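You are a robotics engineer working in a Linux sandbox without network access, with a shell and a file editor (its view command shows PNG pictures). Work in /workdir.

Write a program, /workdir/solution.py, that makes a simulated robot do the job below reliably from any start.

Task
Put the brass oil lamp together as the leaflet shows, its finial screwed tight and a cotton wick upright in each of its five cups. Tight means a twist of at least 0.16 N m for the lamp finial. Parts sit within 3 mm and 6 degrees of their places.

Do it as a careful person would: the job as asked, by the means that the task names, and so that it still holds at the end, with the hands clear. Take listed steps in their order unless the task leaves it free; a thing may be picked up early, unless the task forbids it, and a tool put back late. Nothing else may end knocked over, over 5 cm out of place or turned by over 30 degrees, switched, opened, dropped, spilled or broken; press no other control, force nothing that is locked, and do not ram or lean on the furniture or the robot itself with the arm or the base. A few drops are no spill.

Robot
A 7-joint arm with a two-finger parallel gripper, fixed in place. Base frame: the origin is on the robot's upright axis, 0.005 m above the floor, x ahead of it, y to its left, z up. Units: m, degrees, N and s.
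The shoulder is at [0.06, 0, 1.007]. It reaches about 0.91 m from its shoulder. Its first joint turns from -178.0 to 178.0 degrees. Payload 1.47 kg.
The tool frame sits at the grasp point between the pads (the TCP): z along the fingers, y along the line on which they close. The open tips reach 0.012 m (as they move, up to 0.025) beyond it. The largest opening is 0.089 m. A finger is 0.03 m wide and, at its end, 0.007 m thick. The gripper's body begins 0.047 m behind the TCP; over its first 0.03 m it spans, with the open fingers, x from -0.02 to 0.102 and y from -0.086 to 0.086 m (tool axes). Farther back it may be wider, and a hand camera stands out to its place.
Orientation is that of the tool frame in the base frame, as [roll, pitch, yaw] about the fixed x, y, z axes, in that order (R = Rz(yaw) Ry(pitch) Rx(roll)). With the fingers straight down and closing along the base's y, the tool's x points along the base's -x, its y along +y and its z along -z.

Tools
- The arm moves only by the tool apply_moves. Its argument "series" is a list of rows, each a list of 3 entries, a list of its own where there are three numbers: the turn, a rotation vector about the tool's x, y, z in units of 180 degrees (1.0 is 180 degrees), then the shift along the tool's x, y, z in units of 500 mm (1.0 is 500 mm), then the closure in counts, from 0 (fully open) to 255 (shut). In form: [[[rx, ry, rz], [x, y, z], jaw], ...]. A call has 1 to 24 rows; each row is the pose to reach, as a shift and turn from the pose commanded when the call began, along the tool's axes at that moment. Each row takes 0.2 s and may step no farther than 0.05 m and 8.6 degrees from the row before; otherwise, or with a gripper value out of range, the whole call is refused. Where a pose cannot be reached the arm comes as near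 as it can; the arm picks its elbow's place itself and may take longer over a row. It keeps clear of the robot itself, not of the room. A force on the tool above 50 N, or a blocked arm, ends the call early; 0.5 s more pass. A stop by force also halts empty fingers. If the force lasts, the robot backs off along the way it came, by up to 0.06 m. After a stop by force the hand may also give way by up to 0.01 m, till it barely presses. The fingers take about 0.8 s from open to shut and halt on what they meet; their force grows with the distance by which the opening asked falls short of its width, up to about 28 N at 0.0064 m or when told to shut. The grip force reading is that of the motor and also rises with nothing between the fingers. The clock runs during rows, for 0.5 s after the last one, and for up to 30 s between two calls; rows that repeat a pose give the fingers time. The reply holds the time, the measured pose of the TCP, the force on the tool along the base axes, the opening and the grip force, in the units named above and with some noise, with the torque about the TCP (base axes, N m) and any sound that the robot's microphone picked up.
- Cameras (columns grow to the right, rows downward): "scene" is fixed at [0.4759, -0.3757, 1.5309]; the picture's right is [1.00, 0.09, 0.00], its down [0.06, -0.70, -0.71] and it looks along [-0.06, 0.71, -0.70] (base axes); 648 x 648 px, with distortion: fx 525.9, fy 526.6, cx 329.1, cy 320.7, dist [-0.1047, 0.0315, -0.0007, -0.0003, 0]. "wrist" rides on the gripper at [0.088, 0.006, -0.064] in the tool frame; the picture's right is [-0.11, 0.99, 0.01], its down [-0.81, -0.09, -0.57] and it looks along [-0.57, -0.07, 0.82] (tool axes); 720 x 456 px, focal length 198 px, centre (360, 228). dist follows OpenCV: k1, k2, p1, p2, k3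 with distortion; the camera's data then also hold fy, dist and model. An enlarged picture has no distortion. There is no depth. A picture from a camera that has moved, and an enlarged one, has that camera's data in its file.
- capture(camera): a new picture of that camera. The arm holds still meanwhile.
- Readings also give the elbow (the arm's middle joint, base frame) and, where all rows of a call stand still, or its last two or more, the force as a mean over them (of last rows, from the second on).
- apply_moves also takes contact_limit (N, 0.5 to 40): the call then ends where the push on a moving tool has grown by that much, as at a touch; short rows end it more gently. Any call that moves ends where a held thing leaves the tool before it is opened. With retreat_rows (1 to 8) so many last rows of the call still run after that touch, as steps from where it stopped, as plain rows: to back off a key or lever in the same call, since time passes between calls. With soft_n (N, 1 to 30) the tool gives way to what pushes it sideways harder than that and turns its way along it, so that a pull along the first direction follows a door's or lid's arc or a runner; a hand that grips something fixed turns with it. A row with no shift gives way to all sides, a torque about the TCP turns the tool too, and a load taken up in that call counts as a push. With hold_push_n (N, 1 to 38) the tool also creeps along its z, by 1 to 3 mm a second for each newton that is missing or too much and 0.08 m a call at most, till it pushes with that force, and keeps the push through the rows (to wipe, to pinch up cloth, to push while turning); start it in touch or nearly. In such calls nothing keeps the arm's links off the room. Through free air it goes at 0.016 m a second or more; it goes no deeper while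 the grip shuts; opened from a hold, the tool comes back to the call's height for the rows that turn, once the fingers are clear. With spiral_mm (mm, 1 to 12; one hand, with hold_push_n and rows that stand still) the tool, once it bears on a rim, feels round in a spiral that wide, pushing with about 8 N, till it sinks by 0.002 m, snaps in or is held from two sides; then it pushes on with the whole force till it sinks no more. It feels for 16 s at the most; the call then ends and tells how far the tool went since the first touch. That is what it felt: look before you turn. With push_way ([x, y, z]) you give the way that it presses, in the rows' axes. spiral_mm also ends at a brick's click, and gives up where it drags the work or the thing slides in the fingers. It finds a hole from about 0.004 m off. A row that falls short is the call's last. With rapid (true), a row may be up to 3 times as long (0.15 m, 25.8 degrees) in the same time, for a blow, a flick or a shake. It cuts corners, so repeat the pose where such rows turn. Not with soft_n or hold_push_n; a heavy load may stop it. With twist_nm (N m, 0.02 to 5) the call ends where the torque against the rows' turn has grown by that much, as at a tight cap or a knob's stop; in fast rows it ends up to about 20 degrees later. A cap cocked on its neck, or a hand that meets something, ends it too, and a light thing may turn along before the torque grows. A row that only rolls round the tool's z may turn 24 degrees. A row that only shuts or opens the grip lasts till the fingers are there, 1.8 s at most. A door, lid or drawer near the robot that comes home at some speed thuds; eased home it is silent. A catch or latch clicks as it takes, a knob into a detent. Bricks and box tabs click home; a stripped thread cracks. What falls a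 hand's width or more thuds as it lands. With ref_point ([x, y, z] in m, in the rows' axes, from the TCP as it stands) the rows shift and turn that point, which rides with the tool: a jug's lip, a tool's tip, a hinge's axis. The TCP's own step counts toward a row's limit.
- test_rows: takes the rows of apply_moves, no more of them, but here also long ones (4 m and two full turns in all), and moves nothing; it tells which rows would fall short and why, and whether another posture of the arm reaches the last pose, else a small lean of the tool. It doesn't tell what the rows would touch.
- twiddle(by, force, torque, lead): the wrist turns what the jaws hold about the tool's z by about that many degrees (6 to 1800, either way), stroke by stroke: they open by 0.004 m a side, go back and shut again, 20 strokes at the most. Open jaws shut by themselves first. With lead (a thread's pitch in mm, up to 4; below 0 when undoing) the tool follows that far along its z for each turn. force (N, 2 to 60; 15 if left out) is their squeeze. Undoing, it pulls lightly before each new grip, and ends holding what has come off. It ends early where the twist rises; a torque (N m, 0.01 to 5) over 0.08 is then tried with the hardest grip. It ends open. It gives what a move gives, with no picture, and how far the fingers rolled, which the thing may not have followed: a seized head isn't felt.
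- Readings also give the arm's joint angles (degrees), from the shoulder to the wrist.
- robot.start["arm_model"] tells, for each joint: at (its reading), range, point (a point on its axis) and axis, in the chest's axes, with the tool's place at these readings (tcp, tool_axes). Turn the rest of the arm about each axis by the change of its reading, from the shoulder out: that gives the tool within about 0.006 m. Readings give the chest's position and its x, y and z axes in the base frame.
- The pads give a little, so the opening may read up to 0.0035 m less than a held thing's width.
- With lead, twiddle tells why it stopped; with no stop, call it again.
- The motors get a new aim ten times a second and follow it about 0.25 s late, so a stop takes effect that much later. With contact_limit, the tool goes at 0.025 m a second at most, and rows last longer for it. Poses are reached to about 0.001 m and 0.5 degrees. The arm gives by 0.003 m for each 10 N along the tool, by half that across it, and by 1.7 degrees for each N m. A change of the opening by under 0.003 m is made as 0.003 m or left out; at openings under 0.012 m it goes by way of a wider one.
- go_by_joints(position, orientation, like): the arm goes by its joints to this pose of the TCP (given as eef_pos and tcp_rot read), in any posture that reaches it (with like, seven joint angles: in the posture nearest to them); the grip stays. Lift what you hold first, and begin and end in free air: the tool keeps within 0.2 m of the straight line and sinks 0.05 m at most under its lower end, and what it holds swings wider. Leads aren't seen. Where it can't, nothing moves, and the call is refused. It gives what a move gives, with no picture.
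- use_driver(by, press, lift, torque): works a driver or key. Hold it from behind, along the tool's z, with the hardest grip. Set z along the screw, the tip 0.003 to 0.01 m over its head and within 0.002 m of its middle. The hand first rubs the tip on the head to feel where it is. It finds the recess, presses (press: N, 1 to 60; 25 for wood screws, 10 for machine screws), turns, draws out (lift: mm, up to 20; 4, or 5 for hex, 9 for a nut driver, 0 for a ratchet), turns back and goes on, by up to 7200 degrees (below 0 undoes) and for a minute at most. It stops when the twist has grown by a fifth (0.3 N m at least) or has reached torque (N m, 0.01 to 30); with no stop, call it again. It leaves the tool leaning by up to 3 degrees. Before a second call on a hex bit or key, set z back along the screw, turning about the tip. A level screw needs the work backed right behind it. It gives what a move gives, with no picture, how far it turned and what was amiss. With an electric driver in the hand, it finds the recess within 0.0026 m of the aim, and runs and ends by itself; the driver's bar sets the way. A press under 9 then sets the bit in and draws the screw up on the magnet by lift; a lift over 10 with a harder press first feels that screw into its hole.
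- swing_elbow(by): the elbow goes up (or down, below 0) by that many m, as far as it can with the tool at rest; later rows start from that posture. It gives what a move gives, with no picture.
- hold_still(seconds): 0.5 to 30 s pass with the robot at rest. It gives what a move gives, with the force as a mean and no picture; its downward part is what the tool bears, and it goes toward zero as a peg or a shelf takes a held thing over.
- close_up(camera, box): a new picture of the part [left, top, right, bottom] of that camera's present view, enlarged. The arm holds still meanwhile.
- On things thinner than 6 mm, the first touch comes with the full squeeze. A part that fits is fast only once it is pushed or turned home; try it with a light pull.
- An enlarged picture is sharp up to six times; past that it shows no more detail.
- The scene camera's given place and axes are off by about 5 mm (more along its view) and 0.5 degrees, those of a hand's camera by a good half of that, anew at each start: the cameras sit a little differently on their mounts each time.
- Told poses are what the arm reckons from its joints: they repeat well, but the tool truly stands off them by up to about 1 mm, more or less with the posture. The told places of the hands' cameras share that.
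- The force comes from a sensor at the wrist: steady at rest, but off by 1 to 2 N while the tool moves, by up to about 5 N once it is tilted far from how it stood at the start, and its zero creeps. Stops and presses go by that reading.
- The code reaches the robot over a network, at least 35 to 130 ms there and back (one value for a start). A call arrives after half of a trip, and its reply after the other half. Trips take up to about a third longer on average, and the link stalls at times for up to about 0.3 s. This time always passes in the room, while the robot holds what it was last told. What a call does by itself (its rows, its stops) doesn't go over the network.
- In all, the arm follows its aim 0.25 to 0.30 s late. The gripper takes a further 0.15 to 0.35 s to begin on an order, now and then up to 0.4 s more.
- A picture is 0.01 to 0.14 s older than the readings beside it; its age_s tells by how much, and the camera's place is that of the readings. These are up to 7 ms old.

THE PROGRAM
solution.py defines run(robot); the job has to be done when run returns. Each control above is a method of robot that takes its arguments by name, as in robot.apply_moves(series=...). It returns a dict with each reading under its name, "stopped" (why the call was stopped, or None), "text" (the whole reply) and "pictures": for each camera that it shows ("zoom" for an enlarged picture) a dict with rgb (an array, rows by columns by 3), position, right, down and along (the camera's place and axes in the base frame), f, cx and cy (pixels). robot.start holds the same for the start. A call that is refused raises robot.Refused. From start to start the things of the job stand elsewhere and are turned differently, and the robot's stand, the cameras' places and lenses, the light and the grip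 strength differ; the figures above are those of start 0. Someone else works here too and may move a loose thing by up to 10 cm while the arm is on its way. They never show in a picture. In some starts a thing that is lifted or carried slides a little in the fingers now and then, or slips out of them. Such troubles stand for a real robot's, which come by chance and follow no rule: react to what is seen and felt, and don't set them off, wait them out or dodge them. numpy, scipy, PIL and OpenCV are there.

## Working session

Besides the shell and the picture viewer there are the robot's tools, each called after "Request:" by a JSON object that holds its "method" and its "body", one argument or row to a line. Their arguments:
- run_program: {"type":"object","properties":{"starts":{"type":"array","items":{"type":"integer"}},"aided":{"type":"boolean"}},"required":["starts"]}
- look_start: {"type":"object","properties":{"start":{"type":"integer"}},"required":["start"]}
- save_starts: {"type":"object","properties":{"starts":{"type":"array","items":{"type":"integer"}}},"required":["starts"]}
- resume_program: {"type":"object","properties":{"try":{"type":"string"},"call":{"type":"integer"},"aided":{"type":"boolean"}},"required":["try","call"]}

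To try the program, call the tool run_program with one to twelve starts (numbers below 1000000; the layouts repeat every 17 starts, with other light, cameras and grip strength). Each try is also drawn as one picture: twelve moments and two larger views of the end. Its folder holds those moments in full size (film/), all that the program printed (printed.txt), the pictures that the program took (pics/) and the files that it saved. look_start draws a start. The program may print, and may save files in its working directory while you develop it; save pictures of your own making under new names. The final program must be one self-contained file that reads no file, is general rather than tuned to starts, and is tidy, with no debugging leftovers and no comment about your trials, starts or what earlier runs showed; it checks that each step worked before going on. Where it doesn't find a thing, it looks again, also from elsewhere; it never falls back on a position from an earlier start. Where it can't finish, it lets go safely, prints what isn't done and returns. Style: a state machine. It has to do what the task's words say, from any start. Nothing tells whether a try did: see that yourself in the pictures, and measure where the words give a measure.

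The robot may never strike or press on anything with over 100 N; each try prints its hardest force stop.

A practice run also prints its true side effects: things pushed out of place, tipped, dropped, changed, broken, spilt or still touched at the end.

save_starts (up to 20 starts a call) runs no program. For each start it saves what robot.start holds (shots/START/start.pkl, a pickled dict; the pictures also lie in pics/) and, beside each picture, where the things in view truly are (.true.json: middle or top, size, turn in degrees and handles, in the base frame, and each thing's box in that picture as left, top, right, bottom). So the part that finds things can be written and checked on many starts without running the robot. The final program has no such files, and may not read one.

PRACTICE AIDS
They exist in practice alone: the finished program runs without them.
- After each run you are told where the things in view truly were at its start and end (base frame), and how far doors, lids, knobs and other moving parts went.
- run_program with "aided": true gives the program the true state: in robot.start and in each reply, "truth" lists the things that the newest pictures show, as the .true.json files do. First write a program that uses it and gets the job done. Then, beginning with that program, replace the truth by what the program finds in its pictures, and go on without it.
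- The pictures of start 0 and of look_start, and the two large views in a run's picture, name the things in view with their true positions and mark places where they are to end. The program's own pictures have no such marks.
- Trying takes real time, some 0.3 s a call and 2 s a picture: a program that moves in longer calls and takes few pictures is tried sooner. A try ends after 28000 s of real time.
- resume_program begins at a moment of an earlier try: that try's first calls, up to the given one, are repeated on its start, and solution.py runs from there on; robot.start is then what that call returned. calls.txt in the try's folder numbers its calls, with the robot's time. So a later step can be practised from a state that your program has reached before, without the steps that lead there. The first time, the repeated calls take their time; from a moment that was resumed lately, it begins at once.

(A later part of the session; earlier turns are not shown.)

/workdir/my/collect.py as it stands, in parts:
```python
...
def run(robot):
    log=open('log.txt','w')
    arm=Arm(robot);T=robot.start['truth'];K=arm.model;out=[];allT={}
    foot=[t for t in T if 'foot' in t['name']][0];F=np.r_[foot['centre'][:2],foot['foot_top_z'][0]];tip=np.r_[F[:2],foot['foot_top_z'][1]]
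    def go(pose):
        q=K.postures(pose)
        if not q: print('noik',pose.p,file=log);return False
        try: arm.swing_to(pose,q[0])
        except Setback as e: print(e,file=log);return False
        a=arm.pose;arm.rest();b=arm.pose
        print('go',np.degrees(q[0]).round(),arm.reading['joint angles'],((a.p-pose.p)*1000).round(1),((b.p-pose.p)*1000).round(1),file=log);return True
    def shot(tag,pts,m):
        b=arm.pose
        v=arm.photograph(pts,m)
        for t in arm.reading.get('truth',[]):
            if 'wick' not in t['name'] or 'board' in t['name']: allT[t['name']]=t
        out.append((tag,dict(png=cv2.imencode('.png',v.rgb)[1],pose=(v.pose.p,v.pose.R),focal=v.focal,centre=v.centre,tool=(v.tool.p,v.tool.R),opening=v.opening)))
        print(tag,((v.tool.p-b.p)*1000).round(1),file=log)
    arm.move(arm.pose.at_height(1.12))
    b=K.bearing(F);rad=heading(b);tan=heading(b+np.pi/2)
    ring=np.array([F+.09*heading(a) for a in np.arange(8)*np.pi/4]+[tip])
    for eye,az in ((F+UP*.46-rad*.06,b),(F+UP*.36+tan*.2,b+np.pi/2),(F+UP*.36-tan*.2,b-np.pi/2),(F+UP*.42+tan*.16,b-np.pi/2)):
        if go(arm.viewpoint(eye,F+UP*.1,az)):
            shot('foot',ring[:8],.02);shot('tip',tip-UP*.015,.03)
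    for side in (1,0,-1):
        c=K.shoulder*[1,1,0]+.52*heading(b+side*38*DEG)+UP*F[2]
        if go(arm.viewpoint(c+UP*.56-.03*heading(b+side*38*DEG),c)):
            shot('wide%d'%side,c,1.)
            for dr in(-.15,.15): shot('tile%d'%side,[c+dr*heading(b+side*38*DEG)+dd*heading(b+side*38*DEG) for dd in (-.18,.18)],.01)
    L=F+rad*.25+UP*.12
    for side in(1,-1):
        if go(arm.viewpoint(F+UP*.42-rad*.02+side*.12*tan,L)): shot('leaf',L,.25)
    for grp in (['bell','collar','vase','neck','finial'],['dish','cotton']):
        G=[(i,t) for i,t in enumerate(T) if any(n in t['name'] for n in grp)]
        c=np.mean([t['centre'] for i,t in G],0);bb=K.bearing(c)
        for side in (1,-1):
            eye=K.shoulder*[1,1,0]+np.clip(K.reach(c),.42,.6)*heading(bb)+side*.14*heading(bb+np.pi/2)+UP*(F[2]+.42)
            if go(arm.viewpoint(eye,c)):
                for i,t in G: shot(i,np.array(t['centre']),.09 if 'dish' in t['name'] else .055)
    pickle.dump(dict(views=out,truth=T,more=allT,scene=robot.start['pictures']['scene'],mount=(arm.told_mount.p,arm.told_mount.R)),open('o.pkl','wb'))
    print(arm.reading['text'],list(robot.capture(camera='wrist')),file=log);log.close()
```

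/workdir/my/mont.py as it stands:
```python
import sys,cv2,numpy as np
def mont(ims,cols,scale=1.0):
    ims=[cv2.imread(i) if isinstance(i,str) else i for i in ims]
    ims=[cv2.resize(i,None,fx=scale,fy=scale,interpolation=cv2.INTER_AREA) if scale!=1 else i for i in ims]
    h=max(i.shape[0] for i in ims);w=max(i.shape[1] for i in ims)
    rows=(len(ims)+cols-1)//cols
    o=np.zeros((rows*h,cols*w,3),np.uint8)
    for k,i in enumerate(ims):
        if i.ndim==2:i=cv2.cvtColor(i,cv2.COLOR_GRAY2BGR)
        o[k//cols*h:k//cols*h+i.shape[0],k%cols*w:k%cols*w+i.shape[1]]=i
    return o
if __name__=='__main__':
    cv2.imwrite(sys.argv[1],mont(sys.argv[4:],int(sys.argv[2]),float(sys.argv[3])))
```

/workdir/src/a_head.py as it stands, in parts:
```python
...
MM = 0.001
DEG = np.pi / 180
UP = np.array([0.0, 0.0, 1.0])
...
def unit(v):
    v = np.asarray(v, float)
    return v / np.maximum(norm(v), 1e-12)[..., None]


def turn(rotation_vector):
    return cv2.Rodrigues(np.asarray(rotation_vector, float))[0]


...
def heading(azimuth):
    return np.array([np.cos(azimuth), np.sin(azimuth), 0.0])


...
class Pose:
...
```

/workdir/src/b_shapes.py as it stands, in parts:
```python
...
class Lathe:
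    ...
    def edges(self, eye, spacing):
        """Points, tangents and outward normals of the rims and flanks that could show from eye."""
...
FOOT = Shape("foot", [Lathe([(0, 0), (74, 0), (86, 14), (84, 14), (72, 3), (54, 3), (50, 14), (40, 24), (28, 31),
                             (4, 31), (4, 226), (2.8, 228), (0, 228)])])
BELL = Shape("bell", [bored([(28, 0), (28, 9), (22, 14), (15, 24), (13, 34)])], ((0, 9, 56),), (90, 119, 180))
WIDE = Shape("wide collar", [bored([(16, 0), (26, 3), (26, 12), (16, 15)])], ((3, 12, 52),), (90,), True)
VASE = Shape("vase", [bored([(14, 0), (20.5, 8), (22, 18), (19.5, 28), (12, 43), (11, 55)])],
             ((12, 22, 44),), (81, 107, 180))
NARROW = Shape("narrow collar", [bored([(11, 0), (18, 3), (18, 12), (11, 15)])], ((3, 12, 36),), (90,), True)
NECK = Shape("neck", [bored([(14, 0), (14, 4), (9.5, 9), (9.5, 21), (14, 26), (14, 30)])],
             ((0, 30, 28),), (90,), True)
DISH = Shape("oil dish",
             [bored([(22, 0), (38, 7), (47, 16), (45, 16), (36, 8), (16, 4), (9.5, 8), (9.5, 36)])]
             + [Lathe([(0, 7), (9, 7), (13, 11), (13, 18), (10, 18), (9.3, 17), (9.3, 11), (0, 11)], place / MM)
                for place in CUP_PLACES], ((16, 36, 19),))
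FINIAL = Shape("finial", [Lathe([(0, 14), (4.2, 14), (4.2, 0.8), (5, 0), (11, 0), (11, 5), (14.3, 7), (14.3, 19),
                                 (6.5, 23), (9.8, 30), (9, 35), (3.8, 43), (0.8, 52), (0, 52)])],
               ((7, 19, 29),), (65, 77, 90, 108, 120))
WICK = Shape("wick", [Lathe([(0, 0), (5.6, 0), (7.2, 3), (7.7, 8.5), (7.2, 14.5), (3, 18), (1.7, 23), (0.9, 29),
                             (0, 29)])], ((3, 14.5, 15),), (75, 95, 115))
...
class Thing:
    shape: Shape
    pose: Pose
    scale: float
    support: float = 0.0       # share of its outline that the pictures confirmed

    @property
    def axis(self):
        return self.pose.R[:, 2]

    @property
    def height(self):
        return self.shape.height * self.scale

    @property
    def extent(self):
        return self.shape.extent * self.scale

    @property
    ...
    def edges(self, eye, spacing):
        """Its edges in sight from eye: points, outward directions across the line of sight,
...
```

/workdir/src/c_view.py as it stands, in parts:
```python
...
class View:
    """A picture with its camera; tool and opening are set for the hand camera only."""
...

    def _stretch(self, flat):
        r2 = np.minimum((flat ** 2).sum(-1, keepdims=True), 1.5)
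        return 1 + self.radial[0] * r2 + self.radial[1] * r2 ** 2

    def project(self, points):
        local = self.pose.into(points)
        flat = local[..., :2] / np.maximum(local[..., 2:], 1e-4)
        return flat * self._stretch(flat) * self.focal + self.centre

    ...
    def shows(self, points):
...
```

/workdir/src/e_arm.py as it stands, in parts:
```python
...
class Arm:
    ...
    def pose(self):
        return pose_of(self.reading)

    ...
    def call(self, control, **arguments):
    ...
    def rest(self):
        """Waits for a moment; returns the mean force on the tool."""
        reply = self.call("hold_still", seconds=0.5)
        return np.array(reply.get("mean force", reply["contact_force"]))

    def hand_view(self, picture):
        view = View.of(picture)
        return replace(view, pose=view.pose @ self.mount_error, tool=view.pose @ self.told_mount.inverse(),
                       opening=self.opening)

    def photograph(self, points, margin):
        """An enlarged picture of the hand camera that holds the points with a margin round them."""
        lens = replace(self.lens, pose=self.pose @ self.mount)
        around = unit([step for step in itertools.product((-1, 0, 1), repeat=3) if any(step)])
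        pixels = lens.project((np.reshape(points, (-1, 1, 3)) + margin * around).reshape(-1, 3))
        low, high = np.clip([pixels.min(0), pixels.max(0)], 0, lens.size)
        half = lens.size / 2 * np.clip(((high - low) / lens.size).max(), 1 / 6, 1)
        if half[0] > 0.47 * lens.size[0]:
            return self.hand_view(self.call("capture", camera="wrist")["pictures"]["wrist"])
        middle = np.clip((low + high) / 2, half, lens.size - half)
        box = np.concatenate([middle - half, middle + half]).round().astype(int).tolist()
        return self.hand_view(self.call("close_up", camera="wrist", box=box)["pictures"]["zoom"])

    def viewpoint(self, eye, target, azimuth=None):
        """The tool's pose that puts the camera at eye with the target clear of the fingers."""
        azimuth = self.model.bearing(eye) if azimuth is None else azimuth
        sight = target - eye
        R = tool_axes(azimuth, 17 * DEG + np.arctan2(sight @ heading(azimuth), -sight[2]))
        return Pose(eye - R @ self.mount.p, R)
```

Request:
{"method": "run_program", "body": {
  "starts": [3],
  "aided": true
}}

```text
start 3: the program ran to its end; ended at 48 s after 71 calls; force stops 0; side effects: none; picture: runs/005_start3/film.png
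truly, at the start (base frame, m): lamp foot middle [0.335, 0.369, 0.854], turned 31.0 degrees; lamp bell middle [0.173, 0.618, 0.776], turned 174.0 degrees; wide lamp collar middle [0.161, 0.466, 0.767], turned -127.0 degrees; lamp vase middle [0.333, 0.679, 0.765], turned 148.0 degrees; narrow lamp collar middle [0.192, 0.724, 0.767], turned -69.0 degrees; lamp neck middle [0.076, 0.611, 0.774], turned -77.0 degrees; lamp oil dish middle [0.567, 0.191, 0.777], turned -1.0 degrees; cotton wick middle [0.429, 0.272, 0.761], turned 44.0 degrees; cotton wick middle [0.418, 0.023, 0.774], turned -27.0 degrees; cotton wick middle [0.5, -0.007, 0.774], turned -42.0 degrees; cotton wick middle [0.315, 0.121, 0.761], turned 19.0 degrees; cotton wick middle [0.425, 0.102, 0.774], turned -147.0 degrees; lamp finial middle [0.045, 0.478, 0.774], turned 150.0 degrees; lamp stem board middle [0.151, 0.545, 0.754], turned -54.0 degrees; oil lamp leaflet middle [0.518, 0.537, 0.88], turned -48.0 degrees
truly, at the end (base frame, m): lamp foot middle [0.335, 0.369, 0.854], turned 31.0 degrees; lamp bell middle [0.173, 0.618, 0.776], turned 174.0 degrees; wide lamp collar middle [0.161, 0.466, 0.767], turned -127.0 degrees; lamp vase middle [0.333, 0.679, 0.765], turned 148.0 degrees; narrow lamp collar middle [0.192, 0.724, 0.767], turned -69.0 degrees; lamp neck middle [0.076, 0.611, 0.774], turned -77.0 degrees; lamp oil dish middle [0.567, 0.191, 0.777], turned -1.0 degrees; cotton wick middle [0.429, 0.272, 0.761], turned 44.0 degrees; cotton wick middle [0.418, 0.023, 0.774], turned -27.0 degrees; cotton wick middle [0.5, -0.007, 0.774], turned -42.0 degrees; cotton wick middle [0.315, 0.121, 0.761], turned 19.0 degrees; cotton wick middle [0.425, 0.102, 0.774], turned -147.0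 degrees; lamp finial middle [0.045, 0.478, 0.774], turned 150.0 degrees; lamp wick board middle [0.508, 0.14, 0.754], turned -56.0 degrees
```

```bash
cd /workdir; grep -E "^go|noik|refus|^foot|^tip|\['" runs/005_start3/log.txt | cut -c1-220|head -24; cat > my/off.py <<'E'
import sys,os,glob,pickle,time
sys.path.insert(0,'/workdir/my')
from mont import mont
for _f in sorted(glob.glob('/workdir/src/*.py')): exec(compile(open(_f).read(),_f,'exec'))
np.set_printoptions(precision=2,suppress=True,linewidth=170)
def mkview(d): return View(cv2.imdecode(d['png'],1),Pose(*d['pose']),d['focal'],d['centre'],tool=Pose(*d['tool']),opening=d['opening'])
def load(s):
    D=pickle.load(open(f'/workdir/data/{s}.pkl','rb'));V={}
    for tag,d in D['views']: V.setdefault(tag,[]).append(mkview(d))
    D['V']=V;D['s']=D['truth'][0]['size'][2]/.228;D['table']=D['truth'][0]['foot_top_z'][0];return D
def shape_of(n):
    for k,s in (('foot',FOOT),('bell',BELL),('wide',WIDE),('vase',VASE),('narrow',NARROW),('neck',NECK),('dish',DISH),('finial',FINIAL),('cotton',WICK)):
        if k in n: return s
def true_thing(t,s):
    sh=shape_of(t['name']);R=turn(UP*t['yaw']*DEG)@turn([0,-t['tilt']*DEG,0])
    return Thing(sh,Pose(np.array(t['centre'])-R[:,2]*sh.height*s/2,R),s)
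def draw(v,things,k=1,txt=None,sp=1.5):
    im=cv2.resize(v.rgb[...,::-1],None,fx=k,fy=k)
    for t in things:
        P,A,o=t.edges(v.pose.p,sp*MM);ok=v.shows(P)
        for u,oo in zip(v.project(P[ok]),o[ok]): cv2.circle(im,tuple(np.round(((u+.5)*k-.5)*8).astype(int)),5,(255,0,0) if oo else (255,0,255),-1,cv2.LINE_AA,3)
    if txt is not None: cv2.putText(im,str(txt),(3,14),0,.45,(0,0,255),1)
    return im
E
mkdir -p data; cp runs/005_start3/o.pkl data/3.pkl; python3 -c "
exec(open('my/off.py').read())
D=load(3)
cv2.imwrite('my/a.png',mont([draw(mkview(d),[],.37,t) for t,d in D['views']],7))"
```

```text
go [ 53. -46.   0. 141.  -0.  59.   0.] [51.9, -46.0, 1.0, 140.8, 1.0, 58.8, -0.7] [ 0.4 -0.1 -0.1] [ 0.4  0.1 -0.1]
foot [-0.1 -0.4  0. ]
tip [-0.1 -0.4  0. ]
go [ 75.   3.   0.  96. -19.  89. -67.] [75.0, 3.3, -0.2, 95.8, -19.0, 88.9, -66.7] [ 0.   0.4 -0.2] [ 0.  -0.  -0.6]
foot [0.  0.  0.4]
tip [-0.   0.   0.4]
go [32.  3.  0. 96. 19. 89. 67.] [34.2, 3.5, -2.5, 95.5, 19.2, 89.0, 66.6] [ 0.2  0.3 -0.2] [-0.   0.5  0. ]
foot [ 0.1 -0.2  0. ]
tip [ 0.1 -0.2  0. ]
go [ 92.  22.   0.  79. -34. 106. 127.] [90.6, 22.0, 1.3, 78.8, -34.7, 106.8, 126.9] [-0.2 -0.3  0.2] [-0.2 -0.3 -0.1]
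foot [-0.2 -0.3  0.2]
tip [-0.3 -0.3  0.2]
go [ 91. -21.   0. 103.  -0.  78.   0.] [89.8, -20.9, 1.2, 103.3, 0.5, 77.3, -0.5] [ 0.4 -0.1 -0.1] [ 0.1 -0.   0.1]
go [ 53. -21.   0. 103.  -0.  78.   0.] [52.1, -20.8, 1.0, 103.2, 0.5, 77.3, -0.3] [-1.   0.8 -0.1] [-0.9  0.7 -0.1]
go [ 15. -21.   0. 103.  -0.  78.   0.] [15.2, -20.7, 0.1, 103.0, 0.2, 77.9, -0.1] [-0.6  0.2 -0.3] [-0.8  0.7 -0.3]
go [ 69. -31.   0. 158.  -0.  -1.   0.] [68.4, -31.1, 0.3, 158.0, 0.0, -1.0, 0.3] [-0.6  0.3 -0.4] [-0.8  0.3 -0.5]
go [ 38. -31.   0. 158.  -0.  -1.   0.] [38.6, -31.2, -0.9, 158.2, -2.4, -1.6, 1.7] [-0.2  0.   0.3] [-0.6  0.4  0.3]
go [93.  2.  0. 99. -0. 66.  0.] [84.4, 2.4, 9.1, 98.8, -0.6, 65.7, 0.5] [ 0.8 -0.1  0.3] [ 0.7 -0.1  0.3]
go [67.  2.  0. 99. -0. 66.  0.] [68.2, 2.5, -1.3, 98.7, 0.2, 65.7, -0.3] [ 2.5 -1.2  0.2] [ 1.   0.1 -0.1]
go [ 35. -28.   0. 125.  -0.  75.   0.] [35.6, -28.3, 0.1, 125.3, -0.1, 75.2, 0.2] [-0.2  1.   0.2] [-0.3  1.1  0.2]
go [ -1. -28.   0. 125.  -0.  75.   0.] [-1.0, -28.3, -0.1, 125.3, -0.1, 75.3, 0.2] [ 0.1  0.7 -0.3] [-0.   1.3 -0.1]
chest axes: [[1.0, 0.0, 0.0], [0.0, 1.0, 0.0], [0.0, 0.0, 1.0]] ['stopped', 'text', 'taken', 'truth', 'pictures']
```

View /workdir/my/a.png

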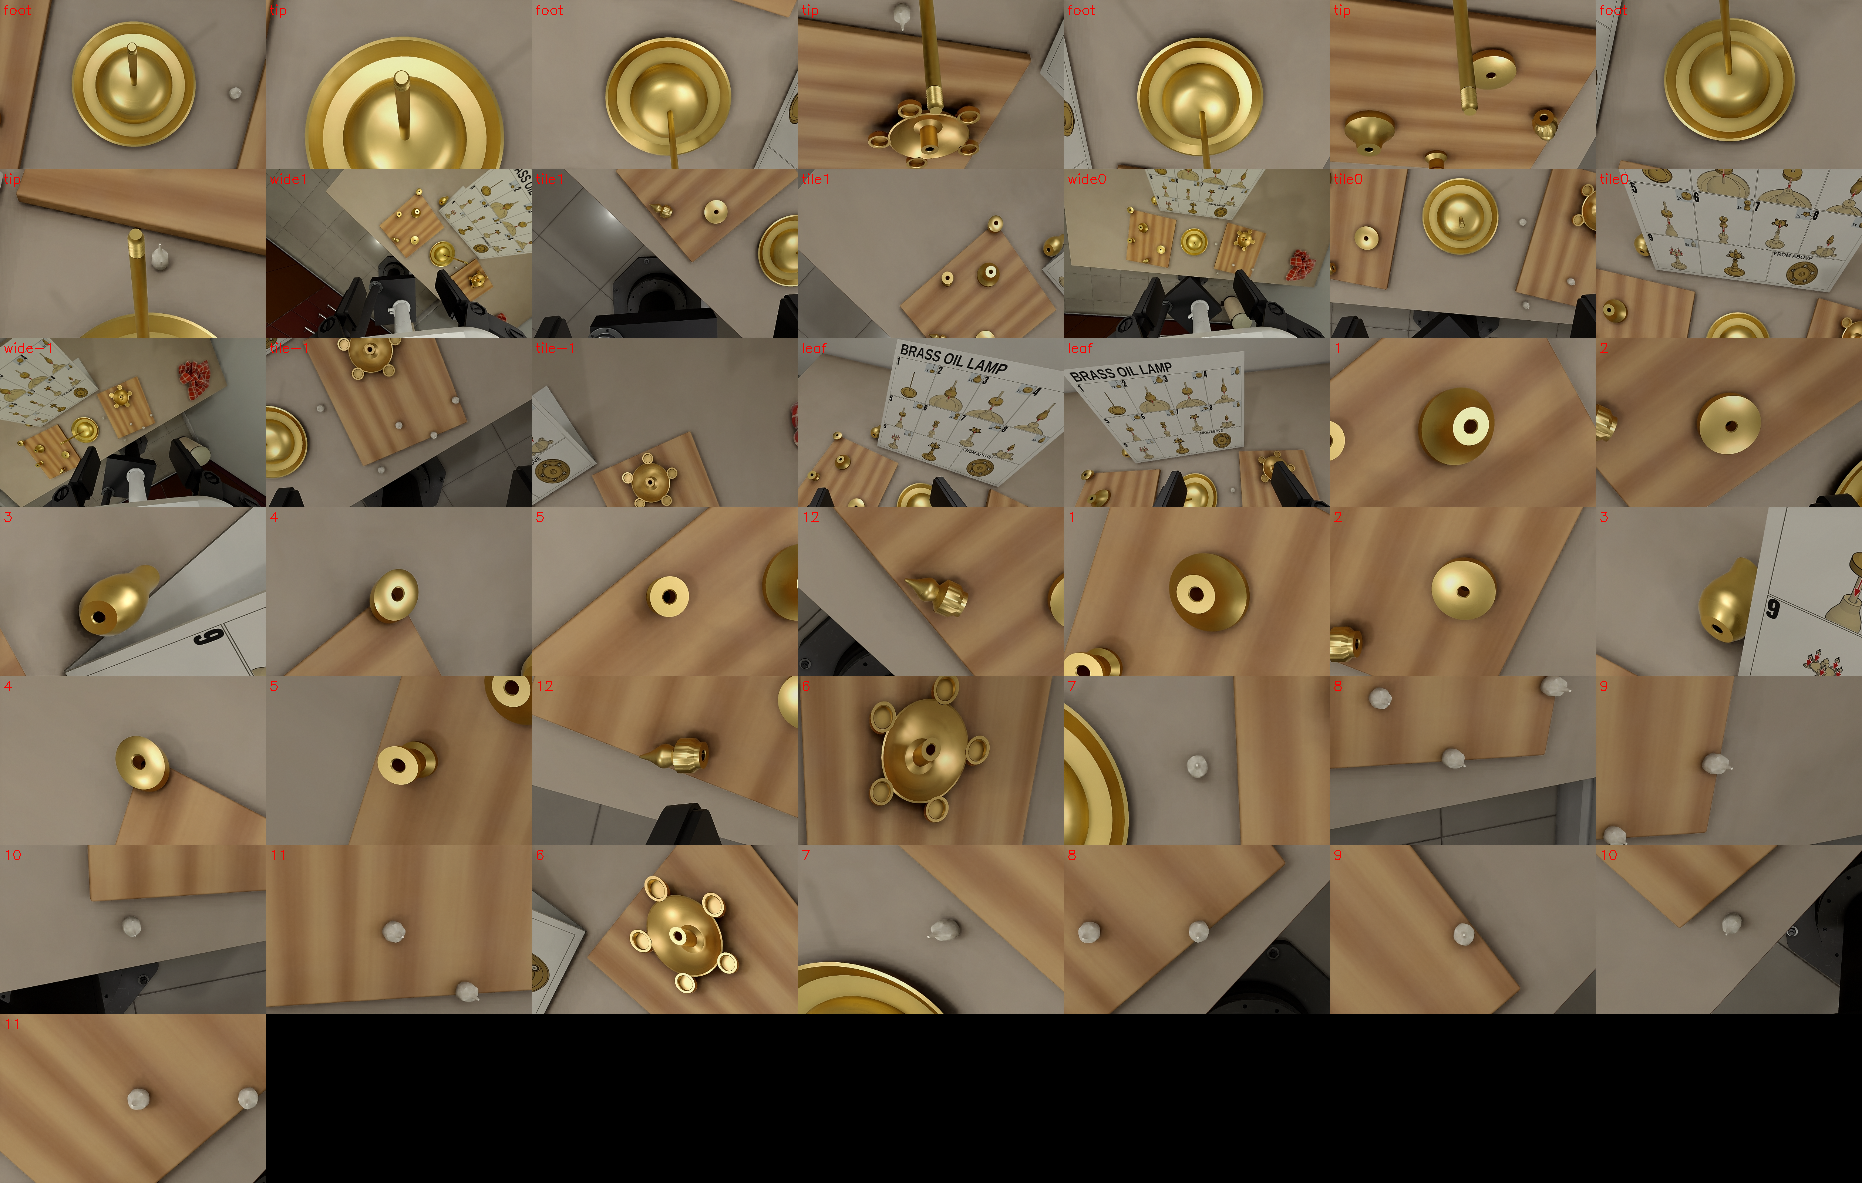

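```bash
cd /workdir; python3 - <<'E'
s=open('src/e_arm.py').read()
a=s.index('    def photograph');b=s.index('    def viewpoint')
s=s[:a]+'''    def wide_view(self):
        return self.hand_view(self.call("capture", camera="wrist")["pictures"]["wrist"])

    def enlarged(self, middle, zoom):
        half = self.lens.size / 2 / zoom
        middle = np.clip(middle, half, self.lens.size - half)
        box = np.concatenate([middle - half, middle + half]).round().astype(int).tolist()
        return self.hand_view(self.call("close_up", camera="wrist", box=box)["pictures"]["zoom"])

    def photograph(self, points, margin, least_zoom=1.3):
        """An enlarged hand picture of the points and a margin round them, pieced together if need be."""
        lens = replace(self.lens, pose=self.pose @ self.mount)
        around = unit([step for step in itertools.product((-1, 0, 1), repeat=3) if any(step)])
        pixels = lens.project((np.reshape(points, (-1, 1, 3)) + margin * around).reshape(-1, 3))
        low, high = np.clip([pixels.min(0), pixels.max(0)], 0, lens.size)
        span = np.maximum(high - low, 1)
        counts = np.ceil(span * least_zoom / lens.size).astype(int)
        zoom = min(6, 0.95 * (counts * lens.size / span).min())
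        tiles = [self.enlarged(low + span * np.add(cell, 0.5) / counts, zoom) for cell in np.ndindex(*counts)]
        if len(tiles) == 1:
            return tiles[0]
        width, height = (span * zoom).astype(int)
        whole = replace(tiles[0], rgb=np.zeros((height, width, 3), np.uint8), valid=np.zeros((height, width), np.uint8),
                        focal=lens.focal * zoom, centre=(lens.centre - low) * zoom)
        for tile in tiles:
            warp = whole.lens_matrix @ whole.pose.R.T @ tile.pose.R @ np.linalg.inv(tile.lens_matrix)
            covered = cv2.warpPerspective(np.full(tile.rgb.shape[:2], 255, np.uint8), warp, (width, height)) == 255
            whole.rgb[covered] = cv2.warpPerspective(tile.rgb, warp, (width, height))[covered]
            whole.valid[covered] = 255
        return whole

'''+s[b:]
open('src/e_arm.py','w').write(s)
s=open('src/c_view.py').read()
s=s.replace('''    def _stretch(''','''    @property
    def lens_matrix(self):
        return np.array([[self.focal[0], 0, self.centre[0]], [0, self.focal[1], self.centre[1]], [0, 0, 1]])

    def _stretch(''')
open('src/c_view.py','w').write(s)
s=open('my/collect.py').read()
s=s.replace("def shot(tag,pts,m):","def shot(tag,pts,m,z=1.3):").replace("v=arm.photograph(pts,m)","v=arm.photograph(pts,m,z) if m<1 else arm.wide_view()")
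s=s.replace("for side in (1,0,-1):","for side in (0,):").replace("            for dr in(-.15,.15): shot(","            if 0: shot(")
s=s.replace("c=K.shoulder*[1,1,0]+.52*heading(b+side*38*DEG)+UP*F[2]","c=F+rad*.04")
s=s.replace("shot('wide%d'%side,c,1.)","shot('wide',c,1.);shot('leaf',[F+rad*a+tan*bb+UP*h for a,h in((.14,0),(.42,.27)) for bb in(-.3,.3)],.01,2.4);arm.rest();shot('mid',F,.2)")
s=s.replace("for side in(1,-1):\n        if go(arm.viewpoint(F+UP*.42","for side in():\n        if go(arm.viewpoint(F+UP*.42")
s=s.replace("                for i,t in G: shot(i,","                shot('pano',[c+.27*heading(a) for a in np.arange(12)*np.pi/6],.01,3.)\n                for i,t in G: shot(i,")
open('my/collect.py','w').write(s)
E
cat src/a_head.py src/b_shapes.py src/c_view.py src/e_arm.py my/collect.py > solution.py
```

```text
(no output)
```

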